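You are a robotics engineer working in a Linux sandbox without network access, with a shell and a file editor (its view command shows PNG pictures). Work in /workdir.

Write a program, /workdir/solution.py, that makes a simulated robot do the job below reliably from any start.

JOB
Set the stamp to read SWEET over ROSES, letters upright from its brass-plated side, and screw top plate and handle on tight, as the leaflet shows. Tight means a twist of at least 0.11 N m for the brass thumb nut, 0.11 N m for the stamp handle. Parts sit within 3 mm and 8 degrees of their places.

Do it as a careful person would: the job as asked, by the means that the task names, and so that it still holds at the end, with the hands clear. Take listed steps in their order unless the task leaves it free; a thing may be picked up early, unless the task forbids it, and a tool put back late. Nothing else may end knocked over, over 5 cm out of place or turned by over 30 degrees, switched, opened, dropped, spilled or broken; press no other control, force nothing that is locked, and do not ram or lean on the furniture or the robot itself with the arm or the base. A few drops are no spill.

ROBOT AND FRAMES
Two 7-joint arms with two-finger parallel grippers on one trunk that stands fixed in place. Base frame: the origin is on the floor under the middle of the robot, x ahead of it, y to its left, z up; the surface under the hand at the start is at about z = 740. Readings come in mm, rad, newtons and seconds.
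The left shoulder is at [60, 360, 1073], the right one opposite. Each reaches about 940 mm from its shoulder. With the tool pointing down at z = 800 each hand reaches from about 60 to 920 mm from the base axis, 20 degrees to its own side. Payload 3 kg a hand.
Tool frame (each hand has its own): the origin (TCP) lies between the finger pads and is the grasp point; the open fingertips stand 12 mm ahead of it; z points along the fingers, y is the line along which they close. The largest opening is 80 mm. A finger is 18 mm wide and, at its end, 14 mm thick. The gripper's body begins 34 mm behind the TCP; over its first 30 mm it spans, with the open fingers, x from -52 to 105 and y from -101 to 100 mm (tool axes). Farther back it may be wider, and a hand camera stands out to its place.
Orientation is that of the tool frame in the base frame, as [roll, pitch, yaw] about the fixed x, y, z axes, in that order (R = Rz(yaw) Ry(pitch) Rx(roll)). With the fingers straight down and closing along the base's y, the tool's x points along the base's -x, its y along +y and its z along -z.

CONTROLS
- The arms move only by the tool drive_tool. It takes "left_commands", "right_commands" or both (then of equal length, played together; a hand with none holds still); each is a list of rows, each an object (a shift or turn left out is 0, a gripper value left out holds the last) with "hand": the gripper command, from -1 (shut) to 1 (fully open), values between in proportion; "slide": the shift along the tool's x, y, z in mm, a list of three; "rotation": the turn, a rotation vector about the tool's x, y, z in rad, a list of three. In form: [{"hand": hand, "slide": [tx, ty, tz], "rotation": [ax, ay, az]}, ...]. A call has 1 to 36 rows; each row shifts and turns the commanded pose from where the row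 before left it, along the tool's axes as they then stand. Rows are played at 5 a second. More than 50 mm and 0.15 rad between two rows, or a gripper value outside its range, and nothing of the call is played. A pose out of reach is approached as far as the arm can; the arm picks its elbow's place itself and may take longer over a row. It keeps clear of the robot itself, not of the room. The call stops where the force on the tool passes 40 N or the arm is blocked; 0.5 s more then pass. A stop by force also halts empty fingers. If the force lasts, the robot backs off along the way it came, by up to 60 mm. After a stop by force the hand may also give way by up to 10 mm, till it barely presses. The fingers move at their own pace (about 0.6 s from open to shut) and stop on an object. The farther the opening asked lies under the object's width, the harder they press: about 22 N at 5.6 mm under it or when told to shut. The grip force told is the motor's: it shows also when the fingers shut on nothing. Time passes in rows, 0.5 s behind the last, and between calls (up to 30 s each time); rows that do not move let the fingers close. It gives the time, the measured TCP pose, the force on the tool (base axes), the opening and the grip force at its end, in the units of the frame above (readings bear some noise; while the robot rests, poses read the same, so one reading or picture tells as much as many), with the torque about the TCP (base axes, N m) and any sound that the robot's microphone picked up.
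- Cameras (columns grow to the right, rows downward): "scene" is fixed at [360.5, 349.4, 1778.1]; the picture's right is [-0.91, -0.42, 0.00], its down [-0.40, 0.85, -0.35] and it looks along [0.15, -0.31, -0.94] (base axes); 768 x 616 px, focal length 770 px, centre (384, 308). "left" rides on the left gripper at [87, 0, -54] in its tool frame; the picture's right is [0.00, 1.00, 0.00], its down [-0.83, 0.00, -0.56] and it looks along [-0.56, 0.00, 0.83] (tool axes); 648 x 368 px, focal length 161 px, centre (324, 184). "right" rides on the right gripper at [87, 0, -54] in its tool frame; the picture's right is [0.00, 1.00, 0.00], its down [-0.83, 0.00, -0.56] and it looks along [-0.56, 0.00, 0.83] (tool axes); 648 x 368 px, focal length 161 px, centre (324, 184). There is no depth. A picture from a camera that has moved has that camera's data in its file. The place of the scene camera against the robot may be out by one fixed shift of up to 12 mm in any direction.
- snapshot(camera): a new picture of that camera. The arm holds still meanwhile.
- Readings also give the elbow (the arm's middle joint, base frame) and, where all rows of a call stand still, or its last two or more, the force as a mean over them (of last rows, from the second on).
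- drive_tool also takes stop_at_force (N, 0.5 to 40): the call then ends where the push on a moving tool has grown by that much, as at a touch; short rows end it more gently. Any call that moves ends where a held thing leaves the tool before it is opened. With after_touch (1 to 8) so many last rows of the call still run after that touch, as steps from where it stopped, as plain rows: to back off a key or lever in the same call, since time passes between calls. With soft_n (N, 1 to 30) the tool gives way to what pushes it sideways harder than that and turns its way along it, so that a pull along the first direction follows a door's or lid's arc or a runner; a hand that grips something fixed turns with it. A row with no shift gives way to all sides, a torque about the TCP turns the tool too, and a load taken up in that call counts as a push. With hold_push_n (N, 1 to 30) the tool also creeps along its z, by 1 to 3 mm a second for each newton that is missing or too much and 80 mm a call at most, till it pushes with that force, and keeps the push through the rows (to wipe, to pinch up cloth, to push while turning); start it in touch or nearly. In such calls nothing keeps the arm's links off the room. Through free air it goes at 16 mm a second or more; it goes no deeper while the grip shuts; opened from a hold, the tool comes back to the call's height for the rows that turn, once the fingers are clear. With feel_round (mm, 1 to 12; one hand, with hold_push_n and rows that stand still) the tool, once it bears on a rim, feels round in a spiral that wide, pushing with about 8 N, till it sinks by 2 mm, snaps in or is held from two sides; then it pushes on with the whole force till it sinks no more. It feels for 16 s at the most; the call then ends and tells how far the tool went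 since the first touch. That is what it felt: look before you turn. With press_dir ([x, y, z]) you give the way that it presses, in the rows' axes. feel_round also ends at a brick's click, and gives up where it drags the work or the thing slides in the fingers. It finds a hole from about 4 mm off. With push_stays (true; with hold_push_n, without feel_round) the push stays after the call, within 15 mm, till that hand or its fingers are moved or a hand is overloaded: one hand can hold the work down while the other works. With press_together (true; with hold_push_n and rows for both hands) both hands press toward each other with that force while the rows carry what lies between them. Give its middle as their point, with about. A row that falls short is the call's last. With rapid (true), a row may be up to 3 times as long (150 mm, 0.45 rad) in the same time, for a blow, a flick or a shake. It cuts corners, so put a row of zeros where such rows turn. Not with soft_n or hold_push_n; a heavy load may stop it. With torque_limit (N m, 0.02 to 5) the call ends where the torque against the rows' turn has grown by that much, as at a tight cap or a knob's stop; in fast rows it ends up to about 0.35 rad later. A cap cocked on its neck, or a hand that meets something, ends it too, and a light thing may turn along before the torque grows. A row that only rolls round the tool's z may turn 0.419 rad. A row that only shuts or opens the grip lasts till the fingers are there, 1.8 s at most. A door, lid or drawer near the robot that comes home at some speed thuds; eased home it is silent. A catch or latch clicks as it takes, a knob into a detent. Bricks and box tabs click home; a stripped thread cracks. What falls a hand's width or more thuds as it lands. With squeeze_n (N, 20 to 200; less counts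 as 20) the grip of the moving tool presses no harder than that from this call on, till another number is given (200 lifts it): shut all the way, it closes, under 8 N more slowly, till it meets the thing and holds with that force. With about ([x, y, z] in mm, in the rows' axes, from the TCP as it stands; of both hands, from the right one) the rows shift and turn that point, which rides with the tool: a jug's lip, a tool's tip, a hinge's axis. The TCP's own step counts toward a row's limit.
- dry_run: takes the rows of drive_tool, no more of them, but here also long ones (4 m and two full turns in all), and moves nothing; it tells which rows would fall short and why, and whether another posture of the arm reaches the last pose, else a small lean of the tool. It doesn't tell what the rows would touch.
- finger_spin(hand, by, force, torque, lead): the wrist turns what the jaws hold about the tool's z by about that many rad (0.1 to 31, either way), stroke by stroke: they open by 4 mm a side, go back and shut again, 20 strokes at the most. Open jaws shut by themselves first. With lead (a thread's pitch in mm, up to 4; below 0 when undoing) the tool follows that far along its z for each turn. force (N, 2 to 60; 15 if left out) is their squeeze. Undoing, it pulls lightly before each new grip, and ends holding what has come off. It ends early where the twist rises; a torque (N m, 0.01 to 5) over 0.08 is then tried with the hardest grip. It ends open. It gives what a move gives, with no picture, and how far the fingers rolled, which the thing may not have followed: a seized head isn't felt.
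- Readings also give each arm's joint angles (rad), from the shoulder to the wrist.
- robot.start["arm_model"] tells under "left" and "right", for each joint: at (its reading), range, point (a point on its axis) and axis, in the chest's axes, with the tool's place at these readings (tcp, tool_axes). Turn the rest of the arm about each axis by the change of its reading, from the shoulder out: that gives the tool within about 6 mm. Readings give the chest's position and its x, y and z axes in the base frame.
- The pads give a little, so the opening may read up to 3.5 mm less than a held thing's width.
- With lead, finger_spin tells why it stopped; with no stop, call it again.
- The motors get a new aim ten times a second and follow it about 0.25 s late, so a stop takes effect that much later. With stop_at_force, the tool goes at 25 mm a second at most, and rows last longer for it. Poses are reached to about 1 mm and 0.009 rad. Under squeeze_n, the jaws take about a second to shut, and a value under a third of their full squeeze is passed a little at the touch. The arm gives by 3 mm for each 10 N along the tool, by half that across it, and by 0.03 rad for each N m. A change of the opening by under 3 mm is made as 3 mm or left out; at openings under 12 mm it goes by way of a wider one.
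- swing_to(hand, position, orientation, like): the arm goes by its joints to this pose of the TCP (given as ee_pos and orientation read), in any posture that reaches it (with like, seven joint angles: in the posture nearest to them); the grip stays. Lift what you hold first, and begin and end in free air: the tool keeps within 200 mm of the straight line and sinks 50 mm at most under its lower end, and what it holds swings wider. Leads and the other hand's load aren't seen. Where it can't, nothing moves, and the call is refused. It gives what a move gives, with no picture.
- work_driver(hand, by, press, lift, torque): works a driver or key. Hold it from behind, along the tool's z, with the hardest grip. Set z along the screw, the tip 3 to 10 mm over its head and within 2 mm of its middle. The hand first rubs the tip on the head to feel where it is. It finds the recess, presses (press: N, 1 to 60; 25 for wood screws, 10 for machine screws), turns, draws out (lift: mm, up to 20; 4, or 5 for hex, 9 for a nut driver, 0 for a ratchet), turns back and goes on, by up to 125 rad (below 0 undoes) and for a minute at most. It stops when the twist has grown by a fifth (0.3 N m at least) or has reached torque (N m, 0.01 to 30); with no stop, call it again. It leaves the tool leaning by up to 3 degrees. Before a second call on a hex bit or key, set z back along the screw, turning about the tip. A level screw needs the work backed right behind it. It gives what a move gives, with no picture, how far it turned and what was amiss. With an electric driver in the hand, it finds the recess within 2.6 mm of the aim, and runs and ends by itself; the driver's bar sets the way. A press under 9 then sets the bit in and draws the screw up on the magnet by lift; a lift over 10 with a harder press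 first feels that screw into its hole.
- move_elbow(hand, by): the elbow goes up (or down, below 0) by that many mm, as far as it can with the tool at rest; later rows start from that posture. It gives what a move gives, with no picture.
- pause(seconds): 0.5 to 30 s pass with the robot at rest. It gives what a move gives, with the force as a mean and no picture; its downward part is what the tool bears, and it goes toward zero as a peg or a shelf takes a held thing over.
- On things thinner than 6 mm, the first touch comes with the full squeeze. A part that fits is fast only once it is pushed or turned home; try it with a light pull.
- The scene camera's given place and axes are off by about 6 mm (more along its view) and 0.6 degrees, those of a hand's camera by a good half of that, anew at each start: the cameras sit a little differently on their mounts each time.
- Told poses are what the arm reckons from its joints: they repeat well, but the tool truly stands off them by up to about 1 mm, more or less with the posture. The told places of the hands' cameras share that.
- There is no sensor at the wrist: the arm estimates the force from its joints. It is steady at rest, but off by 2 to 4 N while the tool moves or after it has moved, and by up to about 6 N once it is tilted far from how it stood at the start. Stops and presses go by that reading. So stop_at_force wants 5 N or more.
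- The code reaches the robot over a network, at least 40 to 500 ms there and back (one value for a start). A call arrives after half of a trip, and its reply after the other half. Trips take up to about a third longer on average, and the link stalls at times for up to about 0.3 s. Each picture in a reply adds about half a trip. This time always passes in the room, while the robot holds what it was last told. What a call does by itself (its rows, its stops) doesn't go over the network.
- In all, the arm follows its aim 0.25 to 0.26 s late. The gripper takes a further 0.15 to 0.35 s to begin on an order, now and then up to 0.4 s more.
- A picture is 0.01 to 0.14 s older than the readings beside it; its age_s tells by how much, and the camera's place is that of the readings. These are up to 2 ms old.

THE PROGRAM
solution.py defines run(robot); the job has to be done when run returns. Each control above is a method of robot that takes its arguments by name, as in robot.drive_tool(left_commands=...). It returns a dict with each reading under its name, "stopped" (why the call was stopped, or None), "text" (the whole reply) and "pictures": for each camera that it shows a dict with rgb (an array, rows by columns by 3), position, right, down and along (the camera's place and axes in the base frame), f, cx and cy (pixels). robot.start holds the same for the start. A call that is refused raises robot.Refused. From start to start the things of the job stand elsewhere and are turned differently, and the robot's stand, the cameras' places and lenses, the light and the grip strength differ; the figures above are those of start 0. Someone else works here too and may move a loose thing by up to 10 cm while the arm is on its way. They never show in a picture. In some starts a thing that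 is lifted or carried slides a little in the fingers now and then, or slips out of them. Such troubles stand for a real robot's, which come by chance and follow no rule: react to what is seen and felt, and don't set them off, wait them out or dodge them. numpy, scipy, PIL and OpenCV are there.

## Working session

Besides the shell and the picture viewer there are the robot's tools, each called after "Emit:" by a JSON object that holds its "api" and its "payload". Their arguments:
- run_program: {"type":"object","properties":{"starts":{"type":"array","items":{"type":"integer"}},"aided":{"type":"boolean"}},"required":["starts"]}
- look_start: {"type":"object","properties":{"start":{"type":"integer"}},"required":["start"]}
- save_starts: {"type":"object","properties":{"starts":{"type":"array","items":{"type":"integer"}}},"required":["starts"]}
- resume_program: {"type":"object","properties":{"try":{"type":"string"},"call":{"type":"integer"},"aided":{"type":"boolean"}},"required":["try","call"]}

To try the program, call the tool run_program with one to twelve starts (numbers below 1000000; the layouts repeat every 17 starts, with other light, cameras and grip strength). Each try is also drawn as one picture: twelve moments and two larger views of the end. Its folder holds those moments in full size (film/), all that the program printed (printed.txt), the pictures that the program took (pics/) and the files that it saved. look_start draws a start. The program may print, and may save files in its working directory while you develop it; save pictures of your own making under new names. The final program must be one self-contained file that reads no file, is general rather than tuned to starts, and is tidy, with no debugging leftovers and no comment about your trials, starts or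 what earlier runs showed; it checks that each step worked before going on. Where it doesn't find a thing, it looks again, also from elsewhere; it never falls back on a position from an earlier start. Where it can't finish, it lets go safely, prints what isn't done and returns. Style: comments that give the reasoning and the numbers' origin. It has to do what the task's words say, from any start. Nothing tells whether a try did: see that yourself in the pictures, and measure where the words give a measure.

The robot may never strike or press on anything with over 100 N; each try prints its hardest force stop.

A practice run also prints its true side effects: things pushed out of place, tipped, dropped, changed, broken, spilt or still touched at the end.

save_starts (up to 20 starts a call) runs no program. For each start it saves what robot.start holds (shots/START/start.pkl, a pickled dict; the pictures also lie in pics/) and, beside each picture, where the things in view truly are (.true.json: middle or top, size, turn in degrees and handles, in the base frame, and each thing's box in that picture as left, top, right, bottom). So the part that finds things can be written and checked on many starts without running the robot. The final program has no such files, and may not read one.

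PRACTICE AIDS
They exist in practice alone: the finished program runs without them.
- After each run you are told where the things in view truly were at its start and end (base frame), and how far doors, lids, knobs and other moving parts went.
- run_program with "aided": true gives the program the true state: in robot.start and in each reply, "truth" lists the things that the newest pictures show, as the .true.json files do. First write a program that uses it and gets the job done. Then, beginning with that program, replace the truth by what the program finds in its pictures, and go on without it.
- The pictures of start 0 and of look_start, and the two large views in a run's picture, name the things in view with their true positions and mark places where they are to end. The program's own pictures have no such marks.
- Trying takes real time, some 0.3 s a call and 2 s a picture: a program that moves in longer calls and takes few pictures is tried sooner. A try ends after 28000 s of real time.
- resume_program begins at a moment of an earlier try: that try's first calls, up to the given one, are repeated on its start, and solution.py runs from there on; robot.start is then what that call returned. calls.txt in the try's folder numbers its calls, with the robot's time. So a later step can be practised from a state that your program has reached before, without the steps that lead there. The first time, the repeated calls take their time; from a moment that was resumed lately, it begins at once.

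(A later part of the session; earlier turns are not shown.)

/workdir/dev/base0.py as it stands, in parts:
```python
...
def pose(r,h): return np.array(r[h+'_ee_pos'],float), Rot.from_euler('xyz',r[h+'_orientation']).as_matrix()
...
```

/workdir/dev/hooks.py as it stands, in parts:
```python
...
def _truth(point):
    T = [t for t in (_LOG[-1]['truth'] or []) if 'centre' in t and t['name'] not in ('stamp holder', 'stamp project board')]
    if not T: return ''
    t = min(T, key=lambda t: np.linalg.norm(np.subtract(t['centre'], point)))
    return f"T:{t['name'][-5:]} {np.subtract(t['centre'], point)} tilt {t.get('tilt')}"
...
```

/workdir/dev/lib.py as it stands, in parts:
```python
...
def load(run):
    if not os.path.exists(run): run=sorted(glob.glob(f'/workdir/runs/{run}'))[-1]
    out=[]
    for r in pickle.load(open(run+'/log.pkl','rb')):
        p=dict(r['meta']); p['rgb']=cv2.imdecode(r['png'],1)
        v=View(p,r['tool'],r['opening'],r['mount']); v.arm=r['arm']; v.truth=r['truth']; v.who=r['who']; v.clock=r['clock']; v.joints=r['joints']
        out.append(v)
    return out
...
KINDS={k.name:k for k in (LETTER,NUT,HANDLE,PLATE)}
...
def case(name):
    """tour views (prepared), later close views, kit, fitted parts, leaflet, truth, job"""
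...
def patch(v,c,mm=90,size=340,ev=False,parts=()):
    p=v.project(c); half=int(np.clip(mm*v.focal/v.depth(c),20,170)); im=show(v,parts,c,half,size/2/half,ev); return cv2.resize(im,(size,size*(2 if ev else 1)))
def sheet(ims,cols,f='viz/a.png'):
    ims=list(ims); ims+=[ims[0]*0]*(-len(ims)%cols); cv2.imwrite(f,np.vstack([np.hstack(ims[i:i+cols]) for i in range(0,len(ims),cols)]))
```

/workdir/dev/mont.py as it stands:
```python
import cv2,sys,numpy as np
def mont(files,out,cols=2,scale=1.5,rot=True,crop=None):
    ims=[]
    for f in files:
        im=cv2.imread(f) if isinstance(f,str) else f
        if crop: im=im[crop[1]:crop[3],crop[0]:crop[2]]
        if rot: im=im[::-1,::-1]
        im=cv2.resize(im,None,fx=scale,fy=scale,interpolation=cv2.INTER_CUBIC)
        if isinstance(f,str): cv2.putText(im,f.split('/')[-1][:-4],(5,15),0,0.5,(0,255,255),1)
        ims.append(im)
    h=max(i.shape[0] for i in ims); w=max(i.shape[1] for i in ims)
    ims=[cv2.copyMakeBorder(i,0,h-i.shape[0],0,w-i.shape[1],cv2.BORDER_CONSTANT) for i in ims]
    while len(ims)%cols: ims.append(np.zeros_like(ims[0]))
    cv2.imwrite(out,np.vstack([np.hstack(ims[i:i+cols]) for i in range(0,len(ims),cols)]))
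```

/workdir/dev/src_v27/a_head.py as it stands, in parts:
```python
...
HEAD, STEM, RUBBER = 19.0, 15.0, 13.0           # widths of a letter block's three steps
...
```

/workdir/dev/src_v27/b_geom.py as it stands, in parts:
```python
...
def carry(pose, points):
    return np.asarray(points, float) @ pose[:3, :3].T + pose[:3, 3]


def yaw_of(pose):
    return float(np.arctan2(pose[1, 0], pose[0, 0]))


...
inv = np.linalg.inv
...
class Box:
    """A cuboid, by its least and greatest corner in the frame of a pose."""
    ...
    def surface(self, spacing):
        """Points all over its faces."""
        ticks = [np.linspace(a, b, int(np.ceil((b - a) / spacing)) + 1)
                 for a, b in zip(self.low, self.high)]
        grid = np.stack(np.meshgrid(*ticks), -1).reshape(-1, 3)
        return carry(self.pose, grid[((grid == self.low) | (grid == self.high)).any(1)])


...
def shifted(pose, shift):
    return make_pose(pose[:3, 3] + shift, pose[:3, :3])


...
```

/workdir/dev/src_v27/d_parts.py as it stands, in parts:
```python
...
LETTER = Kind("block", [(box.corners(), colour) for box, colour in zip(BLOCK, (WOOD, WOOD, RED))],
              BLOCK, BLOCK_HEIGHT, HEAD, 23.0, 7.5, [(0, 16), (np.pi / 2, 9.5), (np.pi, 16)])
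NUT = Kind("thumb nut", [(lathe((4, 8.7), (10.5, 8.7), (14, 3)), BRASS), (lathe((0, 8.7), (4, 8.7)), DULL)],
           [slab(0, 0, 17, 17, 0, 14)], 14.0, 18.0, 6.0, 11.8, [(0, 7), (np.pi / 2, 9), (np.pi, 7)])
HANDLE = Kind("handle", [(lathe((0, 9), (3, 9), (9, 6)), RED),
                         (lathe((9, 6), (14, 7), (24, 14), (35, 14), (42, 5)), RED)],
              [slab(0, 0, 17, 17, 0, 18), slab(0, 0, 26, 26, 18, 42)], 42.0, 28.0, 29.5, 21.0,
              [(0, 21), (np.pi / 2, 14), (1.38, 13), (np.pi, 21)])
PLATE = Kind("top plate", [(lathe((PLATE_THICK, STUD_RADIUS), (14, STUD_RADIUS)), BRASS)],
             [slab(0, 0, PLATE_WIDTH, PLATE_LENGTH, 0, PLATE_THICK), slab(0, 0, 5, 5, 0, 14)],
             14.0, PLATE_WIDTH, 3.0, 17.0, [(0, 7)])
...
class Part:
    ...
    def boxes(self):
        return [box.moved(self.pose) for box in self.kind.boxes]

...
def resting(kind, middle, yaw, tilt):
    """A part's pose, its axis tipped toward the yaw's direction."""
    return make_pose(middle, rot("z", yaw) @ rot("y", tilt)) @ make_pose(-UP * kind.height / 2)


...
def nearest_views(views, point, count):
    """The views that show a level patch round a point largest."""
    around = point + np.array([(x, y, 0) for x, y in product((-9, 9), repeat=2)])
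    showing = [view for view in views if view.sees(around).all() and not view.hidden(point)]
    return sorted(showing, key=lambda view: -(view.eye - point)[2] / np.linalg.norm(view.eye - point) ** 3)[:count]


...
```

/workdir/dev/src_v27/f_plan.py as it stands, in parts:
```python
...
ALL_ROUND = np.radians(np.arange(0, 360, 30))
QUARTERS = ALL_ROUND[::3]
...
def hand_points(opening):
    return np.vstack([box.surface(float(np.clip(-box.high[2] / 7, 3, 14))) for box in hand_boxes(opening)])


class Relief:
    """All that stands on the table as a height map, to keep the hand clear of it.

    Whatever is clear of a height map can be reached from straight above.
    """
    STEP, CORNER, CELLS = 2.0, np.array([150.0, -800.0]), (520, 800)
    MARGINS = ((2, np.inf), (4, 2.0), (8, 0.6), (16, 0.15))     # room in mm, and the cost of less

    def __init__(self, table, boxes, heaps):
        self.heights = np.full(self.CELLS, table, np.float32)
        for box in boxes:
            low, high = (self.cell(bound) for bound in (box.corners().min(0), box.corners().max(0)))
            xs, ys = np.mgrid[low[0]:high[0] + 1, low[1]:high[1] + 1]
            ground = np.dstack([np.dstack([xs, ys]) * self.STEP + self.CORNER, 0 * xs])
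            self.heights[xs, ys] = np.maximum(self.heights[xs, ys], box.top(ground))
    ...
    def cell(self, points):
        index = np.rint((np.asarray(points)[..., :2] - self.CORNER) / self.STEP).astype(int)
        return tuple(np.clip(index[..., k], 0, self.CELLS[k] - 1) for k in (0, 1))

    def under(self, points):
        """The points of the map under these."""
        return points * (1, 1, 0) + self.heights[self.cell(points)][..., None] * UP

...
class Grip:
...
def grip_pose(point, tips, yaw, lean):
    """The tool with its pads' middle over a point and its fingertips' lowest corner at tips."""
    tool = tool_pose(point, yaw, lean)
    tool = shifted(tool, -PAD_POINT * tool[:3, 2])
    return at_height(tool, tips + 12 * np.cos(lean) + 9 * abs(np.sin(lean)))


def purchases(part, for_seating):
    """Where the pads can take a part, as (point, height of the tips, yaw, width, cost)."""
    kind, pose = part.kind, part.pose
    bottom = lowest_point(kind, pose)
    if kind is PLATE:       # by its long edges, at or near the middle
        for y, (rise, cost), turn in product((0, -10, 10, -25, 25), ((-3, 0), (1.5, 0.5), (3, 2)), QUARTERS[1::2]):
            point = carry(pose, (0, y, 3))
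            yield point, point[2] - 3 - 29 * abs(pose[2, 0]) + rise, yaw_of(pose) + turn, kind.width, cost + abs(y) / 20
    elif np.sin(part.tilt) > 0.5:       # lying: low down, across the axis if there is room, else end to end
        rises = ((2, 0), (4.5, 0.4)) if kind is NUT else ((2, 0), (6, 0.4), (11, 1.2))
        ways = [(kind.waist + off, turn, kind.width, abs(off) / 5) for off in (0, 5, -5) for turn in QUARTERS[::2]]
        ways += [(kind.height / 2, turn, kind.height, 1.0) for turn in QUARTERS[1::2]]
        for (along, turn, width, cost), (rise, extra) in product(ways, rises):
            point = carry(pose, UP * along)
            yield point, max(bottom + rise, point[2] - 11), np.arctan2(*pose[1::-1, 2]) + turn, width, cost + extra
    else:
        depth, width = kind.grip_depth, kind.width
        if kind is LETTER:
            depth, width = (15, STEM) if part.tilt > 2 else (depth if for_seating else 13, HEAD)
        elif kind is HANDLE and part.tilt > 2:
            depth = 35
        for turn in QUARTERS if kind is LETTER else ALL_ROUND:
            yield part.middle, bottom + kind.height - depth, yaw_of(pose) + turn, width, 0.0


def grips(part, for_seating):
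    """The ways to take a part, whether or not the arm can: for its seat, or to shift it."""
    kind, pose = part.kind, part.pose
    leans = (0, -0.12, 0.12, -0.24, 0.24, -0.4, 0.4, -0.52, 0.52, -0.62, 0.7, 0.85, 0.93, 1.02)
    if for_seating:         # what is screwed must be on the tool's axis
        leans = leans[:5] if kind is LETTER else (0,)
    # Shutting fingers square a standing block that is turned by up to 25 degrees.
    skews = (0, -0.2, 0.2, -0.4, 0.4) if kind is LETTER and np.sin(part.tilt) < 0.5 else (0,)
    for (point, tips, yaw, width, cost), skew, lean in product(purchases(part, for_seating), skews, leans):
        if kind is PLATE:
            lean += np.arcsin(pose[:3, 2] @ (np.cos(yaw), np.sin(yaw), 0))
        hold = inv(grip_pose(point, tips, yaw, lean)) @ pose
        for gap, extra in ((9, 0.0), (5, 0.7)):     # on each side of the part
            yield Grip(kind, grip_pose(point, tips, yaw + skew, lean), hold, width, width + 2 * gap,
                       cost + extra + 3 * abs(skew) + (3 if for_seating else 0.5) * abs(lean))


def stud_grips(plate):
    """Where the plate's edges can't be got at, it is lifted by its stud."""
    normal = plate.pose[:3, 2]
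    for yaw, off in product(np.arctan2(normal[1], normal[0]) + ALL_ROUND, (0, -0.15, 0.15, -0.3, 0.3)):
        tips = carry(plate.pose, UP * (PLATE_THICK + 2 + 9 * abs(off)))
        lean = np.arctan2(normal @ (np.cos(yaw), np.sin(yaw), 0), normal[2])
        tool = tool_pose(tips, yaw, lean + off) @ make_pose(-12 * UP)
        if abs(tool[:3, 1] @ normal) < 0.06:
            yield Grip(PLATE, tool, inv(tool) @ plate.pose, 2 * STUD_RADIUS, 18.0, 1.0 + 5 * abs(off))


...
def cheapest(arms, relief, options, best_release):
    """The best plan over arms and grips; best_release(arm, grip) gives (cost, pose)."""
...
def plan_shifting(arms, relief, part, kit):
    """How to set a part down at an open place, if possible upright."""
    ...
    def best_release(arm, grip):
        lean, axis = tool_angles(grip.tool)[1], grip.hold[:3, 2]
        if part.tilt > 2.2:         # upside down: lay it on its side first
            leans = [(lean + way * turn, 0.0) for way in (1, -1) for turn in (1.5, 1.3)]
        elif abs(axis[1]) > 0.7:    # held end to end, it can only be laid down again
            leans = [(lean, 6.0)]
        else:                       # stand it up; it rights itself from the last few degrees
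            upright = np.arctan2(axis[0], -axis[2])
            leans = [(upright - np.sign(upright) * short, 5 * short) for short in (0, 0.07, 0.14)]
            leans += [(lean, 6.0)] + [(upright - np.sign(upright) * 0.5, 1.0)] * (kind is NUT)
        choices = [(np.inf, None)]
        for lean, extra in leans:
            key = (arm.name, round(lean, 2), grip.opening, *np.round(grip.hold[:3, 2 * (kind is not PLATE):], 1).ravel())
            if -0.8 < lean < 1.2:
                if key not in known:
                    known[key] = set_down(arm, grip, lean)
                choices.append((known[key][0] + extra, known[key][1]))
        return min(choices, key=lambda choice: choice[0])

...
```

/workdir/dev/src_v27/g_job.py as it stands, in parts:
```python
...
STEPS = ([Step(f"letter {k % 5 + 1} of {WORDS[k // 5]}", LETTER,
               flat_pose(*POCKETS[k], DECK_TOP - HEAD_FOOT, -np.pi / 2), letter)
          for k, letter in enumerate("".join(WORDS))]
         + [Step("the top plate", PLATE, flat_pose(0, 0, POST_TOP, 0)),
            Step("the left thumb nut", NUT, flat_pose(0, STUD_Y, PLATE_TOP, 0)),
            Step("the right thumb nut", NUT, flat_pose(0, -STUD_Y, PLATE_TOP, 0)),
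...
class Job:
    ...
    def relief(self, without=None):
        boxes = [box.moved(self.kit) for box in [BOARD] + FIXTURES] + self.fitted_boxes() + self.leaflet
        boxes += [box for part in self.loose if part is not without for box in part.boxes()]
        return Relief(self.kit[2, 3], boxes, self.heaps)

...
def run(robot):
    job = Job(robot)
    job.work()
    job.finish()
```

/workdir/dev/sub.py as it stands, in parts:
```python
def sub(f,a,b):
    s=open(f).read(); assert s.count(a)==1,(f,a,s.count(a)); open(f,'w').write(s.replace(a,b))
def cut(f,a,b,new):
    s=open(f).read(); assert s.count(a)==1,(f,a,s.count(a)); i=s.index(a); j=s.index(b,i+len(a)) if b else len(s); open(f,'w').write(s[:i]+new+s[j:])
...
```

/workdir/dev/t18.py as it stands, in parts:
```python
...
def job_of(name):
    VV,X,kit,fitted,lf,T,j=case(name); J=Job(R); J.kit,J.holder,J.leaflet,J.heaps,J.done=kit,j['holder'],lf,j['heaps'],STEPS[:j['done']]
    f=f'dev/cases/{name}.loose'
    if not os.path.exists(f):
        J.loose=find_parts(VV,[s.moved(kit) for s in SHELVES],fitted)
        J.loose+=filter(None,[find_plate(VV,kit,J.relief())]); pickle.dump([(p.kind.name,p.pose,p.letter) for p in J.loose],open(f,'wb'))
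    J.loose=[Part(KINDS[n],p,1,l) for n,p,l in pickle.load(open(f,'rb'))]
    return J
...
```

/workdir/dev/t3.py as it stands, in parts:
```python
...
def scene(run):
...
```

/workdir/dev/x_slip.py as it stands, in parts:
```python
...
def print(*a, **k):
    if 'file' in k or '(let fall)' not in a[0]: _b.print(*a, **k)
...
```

```bash
cd /workdir && cat dev/lib.py dev/t18.py dev/cutlog.py dev/sub.py; ls dev/cases | grep -v loose | tr '\n' ' '
```

```text
import sys,pickle,time,os,glob,json
SRC=[f for f in sorted(glob.glob('/workdir/src/*.py'))]
exec(''.join(open(f).read() for f in SRC))
sys.path.insert(0,'/workdir/dev')
from mont import mont
np.set_printoptions(suppress=True,precision=2,linewidth=170)
def load(run):
    if not os.path.exists(run): run=sorted(glob.glob(f'/workdir/runs/{run}'))[-1]
    out=[]
    for r in pickle.load(open(run+'/log.pkl','rb')):
        p=dict(r['meta']); p['rgb']=cv2.imdecode(r['png'],1)
        v=View(p,r['tool'],r['opening'],r['mount']); v.arm=r['arm']; v.truth=r['truth']; v.who=r['who']; v.clock=r['clock']; v.joints=r['joints']
        out.append(v)
    return out
def bgr(v): return np.ascontiguousarray(v.rgb[...,::-1])
def survey(run):
    V=load(run); out={}
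    kit=find_kit(V[:2])
    for a in('left','right'):
        W=[v for v in V[2:] if v.arm==a]; S=W[:10]
        m,k,sh=calibrate(S,at_height(kit,TABLE_Z))
        for v in W: v.set_mount(m); v.kit=k; v.mount=m
        out[a]=(k,S,W[10:])
    T=[]
    for v in V:
        for t in v.truth or []:
            if not any(t['name']==o['name'] and np.linalg.norm(np.subtract(t['centre'],o['centre']))<4 for o in T): T.append(t)
    return out,T
def cached(run):
    f='/workdir/dev/cache_'+run+'.pkl'
    if not os.path.exists(f):
        o,T=survey(run); pickle.dump({a:(k,S[0].mount) for a,(k,S,C) in o.items()},open(f,'wb'))
    c=pickle.load(open(f,'rb')); V=load(run); out={}
    for a,(k,m) in c.items():
        W=[v for v in V[2:] if v.arm==a]
        for v in W: v.set_mount(m); v.kit=k; v.mount=m
        out[a]=(k,W[:10],W[10:])
    T=[]
    for v in V:
        for t in v.truth or []:
            if not any(t['name']==o['name'] and np.linalg.norm(np.subtract(t['centre'],o['centre']))<4 for o in T): T.append(t)
    return out,T
def labelled(run):
    """truth at start with letters, from the longest listing"""
    V=load(run); best=None; T=[]
    import re
    s=int(run.split('start')[-1])%17
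    from lay import truth
    lists=[json.load(open(f))['things'] for f in glob.glob(f'/workdir/shots/{s}/pics/*.true.json')]+[v.truth for v in V if v.truth]
    L=max(lists,key=lambda l:sum(t['name']=='letter block' for t in l))
    B=[t for t in L if t['name']=='letter block']; assert len(B)==10
    return [(np.array(t['centre']),l) for t,l in zip(B,'SWEETROSES')]
def show(v,parts,c,half=30,sc=6,ev=True):
    p=v.project(c); x0,y0=int(p[0])-half,int(p[1])-half
    im=window(v.rgb,np.array([x0,y0]),(2*half,2*half)).astype(float); im=np.clip(im*230/max(np.percentile(im,99),1),0,255).astype(np.uint8)
    im=cv2.resize(im[...,::-1],None,fx=sc,fy=sc,interpolation=cv2.INTER_CUBIC)
    out=[im]
    if ev:
        e=window(v.evidence[...,:3],np.array([x0,y0]),(2*half,2*half)); out.append(cv2.resize((e*127+127).astype(np.uint8),None,fx=sc,fy=sc,interpolation=cv2.INTER_NEAREST))
    for im in out:
      for part in parts:
        for pts,_ in part.kind.pieces:
            q=(v.project(carry(part.pose,pts))-(x0,y0)+.5)*sc-.5
            cv2.polylines(im,[cv2.convexHull(q.astype(np.int32))],True,(255,255,0),1)
    return np.vstack(out)
def tour_of(run,lo):
    V=load(run); out=[]
    hi=lo
    while hi<len(V) and 'tour' in V[hi].who and (hi==lo or not(V[hi].arm=='left' and V[hi-1].arm=='right')): hi+=1
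    J=pickle.load(open(glob.glob(f'/workdir/runs/{run}')[0]+'/jobs.pkl','rb')); L=pickle.load(open(glob.glob(f'/workdir/runs/{run}')[0]+'/log.pkl','rb'))
    ks=[k for k in J if k>=L[hi-1]['call']]; j=J[min(ks) if ks else max(J)]
    for a,m in zip(('left','right'),j['mounts']):
        W=[v for v in V[lo:hi] if v.arm==a]
        for v in W: v.set_mount(m)
        out.append(W)
    j['leaflet']=[Box(*b) for b in j['leaflet']]
    T=[]
    for v in V[lo:hi]:
        for t in v.truth or []:
            if 'tilt' in t and not any(t['name']==o['name'] and np.linalg.norm(np.subtract(t['centre'],o['centre']))<4 for o in T): T.append(t)
    return out,j,T
def last_tour(run):
    V=load(run); lo=max(i for i,v in enumerate(V) if 'tour' in v.who and v.arm=='left' and not('tour' in V[i-1].who and V[i-1].arm=='left'))
    (Lv,Rv),j,T=tour_of(run,lo); ex=V[lo+20:]
    for v in ex:
        v.set_mount(j['mounts'][v.arm=='right'])
        for t in v.truth or []:
            if 'tilt' in t and not any(t['name']==o['name'] and np.linalg.norm(np.subtract(t['centre'],o['centre']))<4 for o in T): T.append(t)
    return Lv,Rv,ex,j,[t for t in T if not t['name'].startswith(('stamp pro','stamp hol','stamp lea','floral'))]
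NAME={'block':'block','thumb nut':'b nut','handle':'andle','top plate':'plate'}
def data(run):
    if run.startswith('019'):
        Lv,Rv,ex,j,T=last_tour(run); return Lv,Rv,j['kit'],j['leaflet'],STEPS[:j['done']],T
    if ':' in run:
        (Lv,Rv),j,T=tour_of(run.split(':')[0],int(run.split(':')[1])); return Lv,Rv,j['kit'],j['leaflet'],STEPS[:j['done']],[t for t in T if t['name'][-5:] in NAME.values()]
    o,T=cached(run); return o['left'][1],o['right'][1],o['right'][0],None,[],[t for t in T if t['name'][-5:] in NAME.values()]
def prepare(run):
    Lv,Rv,kit,lf,done,T=data(run); VV=Lv+Rv
    for W in (Lv,Rv):
        m,k,sh=calibrate(W,kit)
        for v in W: v.correct(kit@inv(k))
    if lf is None: lf,_=find_surroundings(VV,kit)
    fitted=[Part(s.kind,kit@s.seat) for s in done]
    for v in VV: weigh_colours(v,kit,[b for p in fitted for b in p.boxes()],lf)
    return VV,kit,fitted,T
KINDS={k.name:k for k in (LETTER,NUT,HANDLE,PLATE)}
def mkview(r,mount):
    p=dict(r['meta']); p['rgb']=cv2.imdecode(r['png'],1)
    v=View(p,r['tool'],r['opening'],mount); v.arm=r['arm']; v.truth=r['truth']; v.who=r['who']; v.call=r['call']; return v
def case(name):
    """tour views (prepared), later close views, kit, fitted parts, leaflet, truth, job"""
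    L,ex,j=pickle.load(open(f'/workdir/dev/cases/{name}.pkl','rb')); kit=j['kit']; lf=[Box(*b) for b in j['leaflet']]
    VV,X=([mkview(r,j['mounts'][r['arm']=='right']) for r in l] for l in (L,ex))
    for a in('left','right'):
        W=[v for v in VV if v.arm==a]; m,k,sh=calibrate(W,kit)
        for v in W: v.correct(kit@inv(k))
    fitted=[Part(s.kind,kit@j['holder']@s.seat) for s in STEPS[:j['done']]]; T=[]
    for v in VV+X: weigh_colours(v,kit,[b for p in fitted for b in p.boxes()],lf)
    for v in VV:
        for t in v.truth or []:
            if 'tilt' in t and t['name'][-5:] in NAME.values() and not any(t['name']==o['name'] and np.linalg.norm(np.subtract(t['centre'],o['centre']))<4 for o in T): T.append(t)
    return VV,X,kit,fitted,lf,T,j
def patch(v,c,mm=90,size=340,ev=False,parts=()):
    p=v.project(c); half=int(np.clip(mm*v.focal/v.depth(c),20,170)); im=show(v,parts,c,half,size/2/half,ev); return cv2.resize(im,(size,size*(2 if ev else 1)))
def sheet(ims,cols,f='viz/a.png'):
    ims=list(ims); ims+=[ims[0]*0]*(-len(ims)%cols); cv2.imwrite(f,np.vstack([np.hstack(ims[i:i+cols]) for i in range(0,len(ims),cols)]))
# planning on the fall cases
exec(open('dev/lib.py').read())
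class R: start=pickle.load(open('shots/0/start.pkl','rb'))
def job_of(name):
    VV,X,kit,fitted,lf,T,j=case(name); J=Job(R); J.kit,J.holder,J.leaflet,J.heaps,J.done=kit,j['holder'],lf,j['heaps'],STEPS[:j['done']]
    f=f'dev/cases/{name}.loose'
    if not os.path.exists(f):
        J.loose=find_parts(VV,[s.moved(kit) for s in SHELVES],fitted)
        J.loose+=filter(None,[find_plate(VV,kit,J.relief())]); pickle.dump([(p.kind.name,p.pose,p.letter) for p in J.loose],open(f,'wb'))
    J.loose=[Part(KINDS[n],p,1,l) for n,p,l in pickle.load(open(f,'rb'))]
    return J
def one(name):
    J=job_of(name); out=[]
    for p in J.loose:
        if p.tilt<0.05 and '023' in name: continue
        step=[s for s in STEPS if s.kind is p.kind and (p.letter is None or s.letter==p.letter)][-1]; r=J.relief(p); t0=time.time()
        a=plan_seating(J.arms,r,p,J.seat(step)); b=plan_shifting(J.arms,r,p,J.kit) if a.cost>4 else a
        if min(a.cost,b.cost)>5 or p.kind is PLATE and p.tilt>.05:
            out.append(f"  {p.kind.name[-5:]}~{np.degrees(p.tilt):.0f}{np.round(carry(inv(J.kit),p.middle)).astype(int)} seat {a.cost:.1f} shift {b.cost:.1f} "+(f"{b.arm.name} {np.array(tool_angles(b.grip.tool))}>{np.array(tool_angles(b.release))} w{b.grip.width}" if b.arm else '')+f" {time.time()-t0:.0f}s")
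    print(name,J.kit[:2,3].round(),len(J.loose),'\n'+'\n'.join(out) if out else '',flush=True)
if __name__=='__main__':
    from multiprocessing import Pool
    cv2.setNumThreads(1); Pool(2).map(one,sys.argv[1:] or ['023_start'+s for s in '68_714 81_667 72_494 70_590 74_530 78_532 78_445'.split()]+[f'026_start{s}_9999' for s in (86,88,89,92,94,97)],1)
# cutlog.py RUN CALL NAME : stores the tour that ends at CALL (or the last one before it) with job state and truth
exec(open('dev/lib.py').read())
def store(run,call,name=None):
    d=glob.glob(f'/workdir/runs/{run}')[0]; L=pickle.load(open(d+'/log.pkl','rb')); J=pickle.load(open(d+'/jobs.pkl','rb'))
    hi=max(i for i,r in enumerate(L) if r['call']<=call and 'tour' in r['who'])+1; lo=hi-1
    while 'tour' in L[lo-1]['who'] and not(L[lo]['arm']=='left' and L[lo-1]['arm']=='right'): lo-=1
    j=J[min(k for k in J if k>=L[hi-1]['call'])]; ex=[]
    for r in L[hi:]:
        if 'tour' in r['who']: break
        ex.append(r)
    os.makedirs('dev/cases',exist_ok=True); pickle.dump((L[lo:hi],ex[:60],j),open(f'dev/cases/{name or run+"_"+str(call)}.pkl','wb')); print(run,call,lo,hi,len(ex))
if __name__=='__main__':
    for a in sys.argv[1:]: store(a.split(':')[0],int(a.split(':')[1]))
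def sub(f,a,b):
    s=open(f).read(); assert s.count(a)==1,(f,a,s.count(a)); open(f,'w').write(s.replace(a,b))
def cut(f,a,b,new):
    s=open(f).read(); assert s.count(a)==1,(f,a,s.count(a)); i=s.index(a); j=s.index(b,i+len(a)) if b else len(s); open(f,'w').write(s[:i]+new+s[j:])
A,B,C,D,E,F,G=('src/a_head.py','src/b_geom.py','src/c_view.py','src/d_parts.py','src/e_arm.py','src/f_plan.py','src/g_job.py'); H='dev/hooks.py'
023_start68_714.pkl 023_start68_791.pkl 023_start70_590.pkl 023_start72_494.pkl 023_start72_574.pkl 023_start74_530.pkl 023_start78_445.pkl 023_start78_532.pkl 023_start81_667.pkl 023_start81_745.pkl 026_start86_9999.pkl 026_start88_9999.pkl 026_start89_9999.pkl 026_start92_9999.pkl 026_start94_9999.pkl 026_start97_9999.pkl 
```

```bash
cd /workdir && export OMP_NUM_THREADS=1 OPENBLAS_NUM_THREADS=1 && python3 dev/cutlog.py 028_start72:643 028_start74:986 028_start81:887 028_start70:800 && cat > dev/t19.py <<'E'
exec(open('dev/t18.py').read().split('def one')[0])
ims=[]
for n,c in (('028_start72_643',(769,10,747)),('028_start74_986',(740,232,757)),('028_start81_887',(627,92,758))):
    VV,X,kit,fitted,lf,T,j=case(n); c=np.array(c,float)
    print(n,[(np.round(carry(inv(kit),b.pose[:3,3])),round(yaw_of(inv(kit)@b.pose),2)) for b in lf[1:]],[(k,np.round(carry(inv(kit),Part(KINDS[k],p).middle)),round(Part(KINDS[k],p).tilt,1)) for k,p,l in j['loose']])
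    ims+=[patch(v,c,110,400) for v in nearest_views(VV,c,2)]
sheet(ims,3)
for s in range(17):
    for f in glob.glob(f'shots/{s}/pics/*scene.true.json'):
        T=json.load(open(f))['things']; h=[t for t in T if t['name']=='stamp holder'][0]
        print(s,[(t['name'],np.subtract(t['centre'],h['centre']),t.get('size'),t.get('turn')) for t in T if 'leaf' in t['name']] )
E
python3 dev/t19.py | head -12
```

```text
028_start72 643 132 166 0
028_start74 986 240 274 5
028_start81 887 208 242 4
028_start70 800 206 240 6
028_start72_643 [(array([136.,  -4.,   0.]), 0.05)] [('handle', array([  63., -278.,   23.]), np.float64(1.6)), ('thumb nut', array([97., 70.,  7.]), np.float64(0.0))]
028_start74_986 [(array([128., -12.,   0.]), 0.12)] [('handle', array([-106., -116.,   23.]), np.float64(1.6)), ('thumb nut', array([-33.,  92.,  16.]), np.float64(3.1)), ('thumb nut', array([-88., 176.,  16.]), np.float64(0.0))]
028_start81_887 [(array([140.,  24.,   0.]), -0.07)] [('handle', array([ -53., -285.,   23.]), np.float64(1.6)), ('thumb nut', array([-60.,  86.,  16.]), np.float64(0.0)), ('thumb nut', array([-42.,   1.,  18.]), np.float64(1.6))]
0 []
1 []
2 []
3 []
4 []
5 []
6 []
7 []
8 []
```

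View /workdir/viz/a.png

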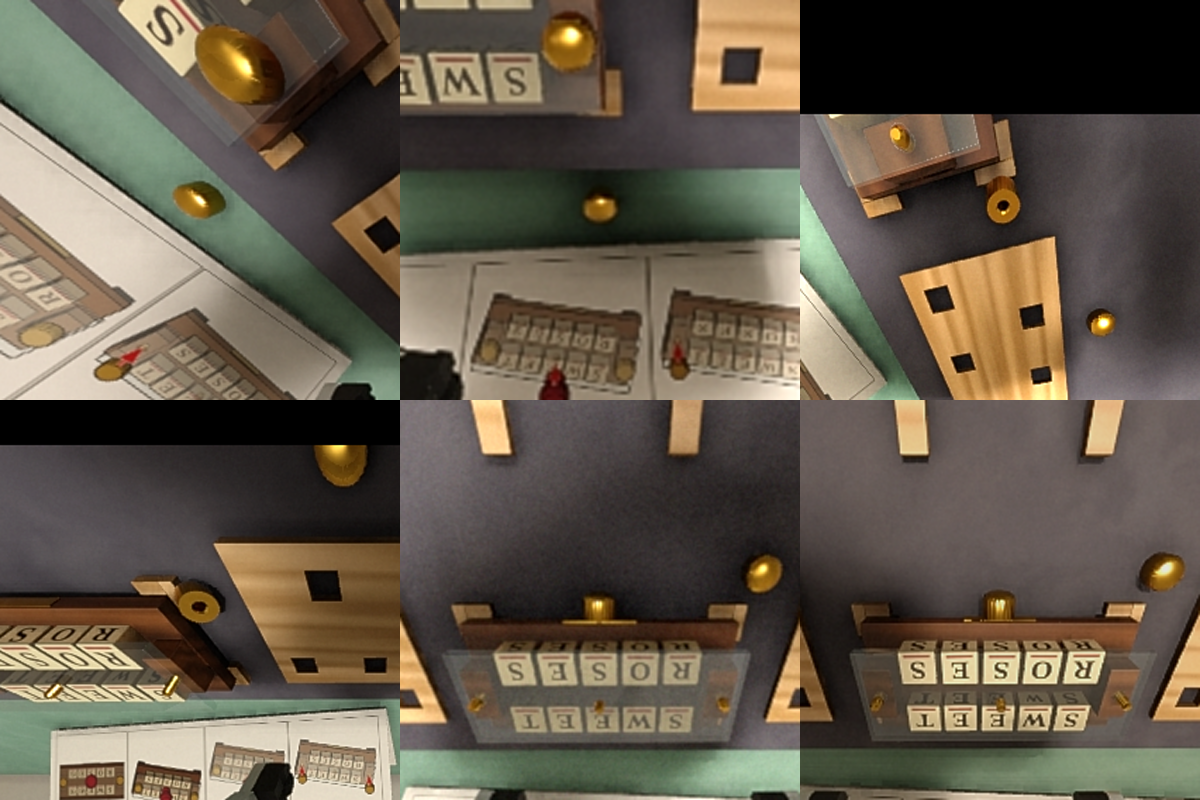

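```bash
cd /workdir && export OMP_NUM_THREADS=1 OPENBLAS_NUM_THREADS=1 && cat > dev/t20.py <<'E'
# feasibility map: where does no grip fit?
exec(open('dev/t18.py').read().split('def one')[0])
def state(name,done):
    L,ex,j=pickle.load(open(f'/workdir/dev/cases/{name}.pkl','rb')); J=Job(R)
    J.kit,J.holder,J.leaflet,J.heaps,J.done=j['kit'],j['holder'],[Box(*b) for b in j['leaflet']],j['heaps'],STEPS[:done]; return J
def sample_part(J,r,kind,rest,rng,near_wall):
    for _ in range(999):
        p=carry(J.kit,(rng.uniform(-160,140),rng.uniform(-220,220),0)); yaw=rng.uniform(0,7); tilt,h=kind.rests[rest]
        g=r.under(p)[2]; part=Part(kind,resting(kind,(*p[:2],g+h),yaw,tilt))
        pts=np.vstack([carry(part.pose,q) for q,_ in kind.pieces]) if kind is not LETTER else np.vstack([b.surface(4) for b in part.boxes()])
        gz=r.under(pts)[:,2]
        if g>J.kit[2,3]+50 or (gz>pts[:,2]+1.1).any() or (gz>g+.5).any(): continue
        if near_wall and not (r.grown[1][r.cell(pts)]>g+3).any(): continue
        return part
def feasible(J,r,part):
    def rel(arm,grip): return 0.0,None
    return cheapest(J.arms,r,grips(part,False),rel).cost
def one(a):
    name,kind,done,rest,n=a; kind=KINDS[kind]; J=state(name,done); r=J.relief(); rng=np.random.default_rng(1); out=[]; t0=time.time()
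    for i in range(n):
        p=sample_part(J,r,kind,rest,rng,i%2); c=feasible(J,r,p) if not FULL else plan_shifting(J.arms,r,p,J.kit).cost; out.append((c,carry(inv(J.kit),p.middle)))
    bad=[np.round(m[:2]).astype(int).tolist() for c,m in out if c==np.inf]
    print(name[4:11],kind.name[-5:],rest,f'{len(bad)}/{n} hi {sum(6<c<np.inf for c,m in out)}',str(sorted(bad)).replace(' ','')[:170],f'{(time.time()-t0)/n:.1f}s',flush=True)
FULL=os.environ.get('FULL')
if __name__=='__main__':
    from multiprocessing import Pool
    n=int(sys.argv[1])
    Pool(2).map(one,[(nm,k,d,r,n) for k,d,rs in (('thumb nut',12,(0,1)),('block',7,(0,1,2)),('handle',13,(2,))) for r in rs for nm in ('028_start72_643','028_start74_986')],1)
E
time python3 dev/t20.py 40
```

```text
start74 b nut 0 16/40 hi 0 [[-127,-24],[-17,61],[18,-106],[20,-105],[43,97],[49,-163],[51,20],[52,-138],[84,-15],[84,187],[86,-116],[86,-72],[98,102],[99,-41],[108,-36],[138,-201]] 0.2s
start72 b nut 0 14/40 hi 0 [[-112,-26],[18,-106],[20,-105],[53,164],[55,25],[84,-15],[84,187],[86,-116],[86,-72],[88,-40],[108,-34],[118,54],[125,-83],[129,-154]] 0.2s
start74 b nut 1 18/40 hi 0 [[-128,59],[18,-106],[20,-105],[43,97],[49,-163],[52,-138],[52,-84],[54,204],[82,126],[84,-15],[84,187],[86,-72],[88,-193],[98,102],[102,-36],[108,-36],[125,-120],[138,-2 0.2s
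start72 b nut 1 15/40 hi 0 [[-128,59],[-30,-100],[20,-105],[49,-163],[52,-138],[53,98],[54,204],[58,-7],[86,-116],[86,-72],[88,-193],[88,-40],[102,-36],[108,-34],[118,54]] 0.2s
start72 block 0 0/40 hi 0 [] 0.1s
start74 block 0 1/40 hi 0 [[129,-154]] 0.1s
start74 block 1 3/40 hi 1 [[-10,-33],[92,-48],[108,-34]] 0.2s
start72 block 1 3/40 hi 0 [[-15,-13],[-10,-33],[100,58]] 0.2s
start72 block 2 0/40 hi 0 [] 0.1s
start74 block 2 1/40 hi 0 [[129,-154]] 0.1s
start72 andle 2 2/40 hi 0 [[100,58],[114,7]] 0.2s
start74 andle 2 4/40 hi 0 [[66,-18],[96,-154],[99,-156],[102,-36]] 0.2s
real	0m38.951s
user	1m16.410s
sys	0m0.229s
```

```bash
cd /workdir && export OMP_NUM_THREADS=1 OPENBLAS_NUM_THREADS=1 && cat > /tmp/e.py <<'E'
exec(open('dev/sub.py').read())
cut(F,"    else:\n        depth, width = kind.grip_depth, kind.width","\n\ndef stud_grips",'''    else:
        depth, width = kind.grip_depth, kind.width
        if kind is LETTER:
            depth, width = (15, STEM) if part.tilt > 2 else (depth if for_seating else 13, HEAD)
        elif kind is HANDLE and part.tilt > 2:
            depth = 35
        rises = ((0, 0), (3, 0.8), (6, 2.5)) if kind is NUT and not for_seating else ((0, 0),)
        for turn, (rise, cost) in product(QUARTERS if kind is LETTER else ALL_ROUND, rises):
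            yield part.middle, bottom + kind.height - depth + rise, yaw_of(pose) + turn, width, cost


def grips(part, for_seating):
    """The ways to take a part, whether or not the arm can: for its seat, or to shift it."""
    kind, pose = part.kind, part.pose
    leans = (0, -0.12, 0.12, -0.24, 0.24, -0.4, 0.4, -0.52, 0.52, -0.62, 0.7, 0.85, 0.93, 1.02)
    asides, gaps = (0, -3, 3, -6, 6), ((9, 0.0), (5, 0.7), (2.5, 2.0))     # the gap is on each side
    if for_seating:         # what is screwed must be on the tool's axis
        leans, asides, gaps = leans[:5] if kind is LETTER else (0,), (0,), gaps[:2]
    # Shutting fingers square a standing block that is turned by up to 25 degrees.
    skews = (0, -0.2, 0.2, -0.4, 0.4) if kind is LETTER and np.sin(part.tilt) < 0.5 else (0,)
    for (point, tips, yaw, width, cost), skew, lean in product(purchases(part, for_seating), skews, leans):
        if kind is PLATE:
            lean += np.arcsin(pose[:3, 2] @ (np.cos(yaw), np.sin(yaw), 0))
        squared, tool = (grip_pose(point, tips, yaw + turn, lean) for turn in (0, skew))
        cost += 3 * abs(skew) + (3 if for_seating else 0.5) * abs(lean)
        for aside in asides:        # beside a wall, the part is taken near the pads' edge
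            shift = aside * np.array([np.cos(yaw), np.sin(yaw), 0])
            hold = inv(shifted(squared, shift)) @ pose
            for gap, extra in gaps:
                yield Grip(kind, shifted(tool, shift), hold, width, width + 2 * gap, cost + extra + (aside / 4) ** 2)
''')
sub(F,"MARGINS = ((2, np.inf), (4, 2.0)","MARGINS = ((0, np.inf), (2, 6.0), (4, 2.0)")
sub(F,"rises = ((2, 0), (4.5, 0.4)) if kind is NUT","rises = ((2, 0), (4.5, 0.4), (8, 2.5)) if kind is NUT")
E
python3 /tmp/e.py; time python3 dev/t20.py 40
```

```text
start72 b nut 0 0/40 hi 1 [] 1.1s
start74 b nut 0 3/40 hi 1 [[84,-15],[128,-119],[138,-201]] 1.2s
start72 b nut 1 2/40 hi 3 [[86,-116],[129,-112]] 0.8s
start72 block 0 0/40 hi 0 [] 0.1s
start74 b nut 1 6/40 hi 3 [[82,-183],[84,-15],[86,-116],[98,102],[106,69],[108,-36]] 1.0s
start74 block 0 1/40 hi 0 [[125,-120]] 0.2s
start74 block 1 3/40 hi 3 [[92,-48],[121,-130],[123,-117]] 0.6s
start72 block 2 0/40 hi 0 [] 0.2s
start72 block 1 3/40 hi 4 [[-14,-7],[94,111],[120,-79]] 0.9s
start74 block 2 1/40 hi 0 [[125,-120]] 0.2s
start72 andle 2 1/40 hi 1 [[114,7]] 0.5s
start74 andle 2 1/40 hi 1 [[96,-154]] 0.5s
real	2m28.257s
user	4m46.541s
sys	0m0.347s
```

```bash
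cd /workdir && export OMP_NUM_THREADS=1 OPENBLAS_NUM_THREADS=1 && cat > /tmp/e.py <<'E'
exec(open('dev/sub.py').read())
cut(F,"        if part.tilt > 2.2:         # upside down","        choices = [(np.inf, None)]\n        for lean, extra",'''        leans = [(lean, 6.0)]           # at worst it is only brought out into the open
        if part.tilt > 2.2:             # upside down: lay it on its side first
            leans += [(lean + way * turn, 0.0) for way in (1, -1) for turn in (1.5, 1.3)]
        elif abs(axis[1]) < 0.7:        # stand it up; it rights itself from the last few degrees
            upright = np.arctan2(axis[0], -axis[2])
            leans += [(upright - np.sign(upright) * short, 5 * short) for short in (0, 0.07, 0.14)]
            leans += [(upright - np.sign(upright) * 0.5, 1.0)] * (kind is NUT)
''')
E
python3 /tmp/e.py; sed -i "s/(('thumb nut',12,(0,1)),/(('thumb nut',12,(0,1,2)),/" dev/t20.py; time FULL=1 python3 dev/t20.py 12; time python3 dev/t18.py 028_start72_643 028_start74_986 028_start81_887 023_start78_445
```

```text
start74 b nut 0 0/12 hi 0 [] 4.1s
start72 b nut 0 0/12 hi 1 [] 4.8s
start74 b nut 1 1/12 hi 5 [[98,102]] 29.7s
start72 b nut 2 0/12 hi 3 [] 10.7s
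Still running in the background as job /tmp/bash_jobs.1000/556b4fdd8dfe (pid 8816).
```

```bash
kill -- -$(cat /tmp/bash_jobs.1000/556b4fdd8dfe/pid); cd /workdir && export OMP_NUM_THREADS=1 OPENBLAS_NUM_THREADS=1 && cat > /tmp/p.py <<'E'
exec(open('dev/t18.py').read().split('def one')[0])
import cProfile,pstats
J=job_of('028_start81_887'); p=[p for p in J.loose if p.kind is NUT and p.tilt>1][0]; J.done=STEPS[:12]; r=J.relief(p)
cProfile.run('b=plan_shifting(J.arms,r,p,J.kit)','/tmp/prof'); print(b.cost,len(hand_points(36)))
pstats.Stats('/tmp/prof').sort_stats('cumtime').print_stats(14)
E
python3 /tmp/p.py | cut -c1-120 | grep -v '^$'
```

```text
inf 5230
Sat Dec 26 05:15:19 2026    /tmp/prof
         3989126 function calls in 3.824 seconds
   Ordered by: cumulative time
   List reduced from 160 to 14 due to restriction <14>
   ncalls  tottime  percall  cumtime  percall filename:lineno(function)
        1    0.000    0.000    3.825    3.825 {built-in method builtins.exec}
        1    0.000    0.000    3.825    3.825 <string>:1(<module>)
        1    0.000    0.000    3.825    3.825 <string>:1469(plan_shifting)
        1    0.014    0.014    3.796    3.796 <string>:1435(cheapest)
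    10080    0.018    0.000    3.695    0.000 <string>:1425(effort)
    10080    0.705    0.000    2.525    0.000 <string>:1139(strain)
     6933    0.326    0.000    0.889    0.000 <string>:1316(cramp)
     6936    0.347    0.000    0.530    0.000 <string>:1304(cell)
    90147    0.180    0.000    0.526    0.000 <string>:85(unit)
```

```bash
cd /workdir && export OMP_NUM_THREADS=1 OPENBLAS_NUM_THREADS=1 && grep -n "CRADLE\|BRASS_PLATE" src/*.py; cat dev/t13.py; cat dev/t16.py
```

```text
src/b_geom.py:106:CRADLE = slab(0, 0, 86, 166, 0, RACK_TOP)       # the corner stops round the holder
src/b_geom.py:110:BRASS_PLATE = slab(-37, 0, 2, 50, 11, 25)
src/b_geom.py:111:FIXTURES = RACKS + RESTS + [CRADLE, DECK] + POSTS + STUDS
src/d_parts.py:511:    explain(views, [box.moved(kit) for box in STUDS + [BRASS_PLATE]])
src/d_parts.py:532:CRADLE_EDGES = rim(0, 0, RACK_TOP, *(2 * CRADLE.high[:2]), True, 2.5)
src/d_parts.py:533:KIT_EDGES = np.vstack([RACK_EDGES, CRADLE_EDGES[(np.abs(CRADLE_EDGES[:, 0, :2]) > (24, 64)).all(1)]]
# perception on tours: t13.py [drop|old|RUN:lo ...]
exec(open('dev/lib.py').read())
_rb=read_block; SC=[]
def read_block(*a):
    b=_rb(*a); SC.append(b); return b
def one(run):
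    VV,kit,fitted,T=prepare(run); del SC[:]; t0=time.time()
    found=find_parts(VV,[s.moved(kit) for s in SHELVES],fitted); t1=time.time()-t0
    bad=[]; left=[t for t in T if t['name'][-5:]!='plate' and all(np.linalg.norm(t['centre']-q.middle)>6 for q in fitted)]; real=[]
    for p in found:
        t=min(T,key=lambda t:np.linalg.norm(t['centre']-p.middle)); e=np.linalg.norm(t['centre']-p.middle)
        if e<8 and t in left: left.remove(t)
        if p.letter: real.append(p.score)
        if e>4 or t['name'][-5:]!=NAME[p.kind.name] or abs(np.degrees(p.tilt)-t['tilt'])>15 or (p.kind is LETTER and t['tilt']<5 and not p.letter):
            bad.append(f"{p.kind.name}{p.letter or ''}~{np.degrees(p.tilt):.0f}{np.round(carry(inv(kit),p.middle)).astype(int)} s{p.score:.2f} (T {t['name'][-5:]}~{t['tilt']} e{e:.0f})")
    false=[b.score for b in SC if not any(t['name'][-5:]=='block' and t['tilt']<10 and np.linalg.norm((t['centre']-b.middle)[:2])<6 for t in T)]
    print(run,len(found),f'{t1:.0f}s reads {len(SC)} real {min(real+[1]):.2f} false {max(false+[0]):.2f}','BAD',bad,'MISSED',[f"{t['name'][-5:]}~{t['tilt']}{np.round(carry(inv(kit),t['centre'])).astype(int)}" for t in left],flush=True)
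if __name__=='__main__':
    from multiprocessing import Pool
    cv2.setNumThreads(1); runs=[]
    for a in sys.argv[1:]:
        runs+=[f'019_start{s}' for s in (6,15,0,2,3,4)]+['018_start14:26','018_start13:66'] if a=='drop' else [os.path.basename(f)[6:-4] for f in sorted(glob.glob('dev/cache_*'))] if a=='old' else [a]
    Pool(2).map(one,runs,1)
# survey + close looks on the fall cases: t16.py [names]
exec(open('dev/lib.py').read())
CASES=[f'026_start{s}_9999' for s in (86,88,89,92,94,97)]+['023_start74_530','023_start78_532']
def desc(t,kit): return f"{t['name'][-5:].strip()}~{t['tilt']}{np.round(carry(inv(kit),t['centre'])).astype(int)}".replace('  ',' ')
def one(name):
    VV,X,kit,fitted,lf,T,j=case(name); t0=time.time()
    T=[t for t in T if t['name'][-5:]!='plate' and all(np.linalg.norm(t['centre']-p.middle)>6 for p in fitted)]
    shelves=[s.moved(kit) for s in SHELVES]
    found=find_parts(VV,shelves,fitted); t1=time.time()-t0
    out=[f'## {name} {t1:.0f}s']; left=list(T); ok=0; looks=[0,0]; ghosts=[0]
    for p in found:
        t=min(T,key=lambda t:np.linalg.norm(t['centre']-p.middle)); e=np.linalg.norm(t['centre']-p.middle)
        if e<8 and any(t is u for u in left): left=[u for u in left if u is not t]
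        def wrong(p): return np.linalg.norm(t['centre']-p.middle)>3.5 or t['name'][-5:]!=NAME[p.kind.name] or abs(np.degrees(p.tilt)-t['tilt'])>15 or (p.kind is LETTER and t['tilt']<5 and not p.letter)
        res=[]
        if e>8: out.append(f' FALSE {p.kind.name} {p.score:.2f}')
        for v in X:
            if np.linalg.norm((v.tool[:3,3]-t['centre'])[:2])<12 and e<8:
                if not hasattr(v,'k'): v.k=sight_kit(v,kit,[b.moved(kit) for b in [DECK]+POSTS]); weigh_colours(v,kit,[b for q in fitted for b in q.boxes()],lf)
                r=recognise([w for w in X if w is not v and p.kind is NUT and np.linalg.norm((w.tool[:3,3]-t['centre'])[:2])<12]+[v],kit,p); looks[1]+=1; looks[0]+=r is not None and not wrong(r)
                q=Part(p.kind,shifted(p.pose,45*rot('z',np.random.rand()*6.3)[0]))
                if min(np.linalg.norm(q.middle-u['centre']) for u in T)>30 and v.sees(q.middle[None])[0]: ghosts.append(refine_outline([v],q,8)[0].score)
                res.append('None' if r is None else f'e{np.linalg.norm(r.middle-t["centre"]):.1f}/{r.score:.2f}'+'!'*int(wrong(r)))
        if wrong(p) or any(r=='None' or '!' in r for r in res):
            out.append(f" {desc(t,kit)}: {p.kind.name[-5:]}{p.letter or ''}~{np.degrees(p.tilt):.0f} s{p.score:.2f} e{e:.1f}{' WRONG' if wrong(p) else ''}{np.round(carry(inv(kit),p.middle)).astype(int) if e>8 else ''} | "+' '.join(res))
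        ok+=not wrong(p)
    out[0]+=f' right {ok}/{len(T)} looks {looks[0]}/{looks[1]} ghosts {np.sort(ghosts)[-3:]} MISSED '+' '.join(desc(t,kit) for t in left)
    print('\n'.join(out),flush=True)
if __name__=='__main__':
    from multiprocessing import Pool
    cv2.setNumThreads(1); Pool(2).map(one,sys.argv[1:] or CASES,1)
```

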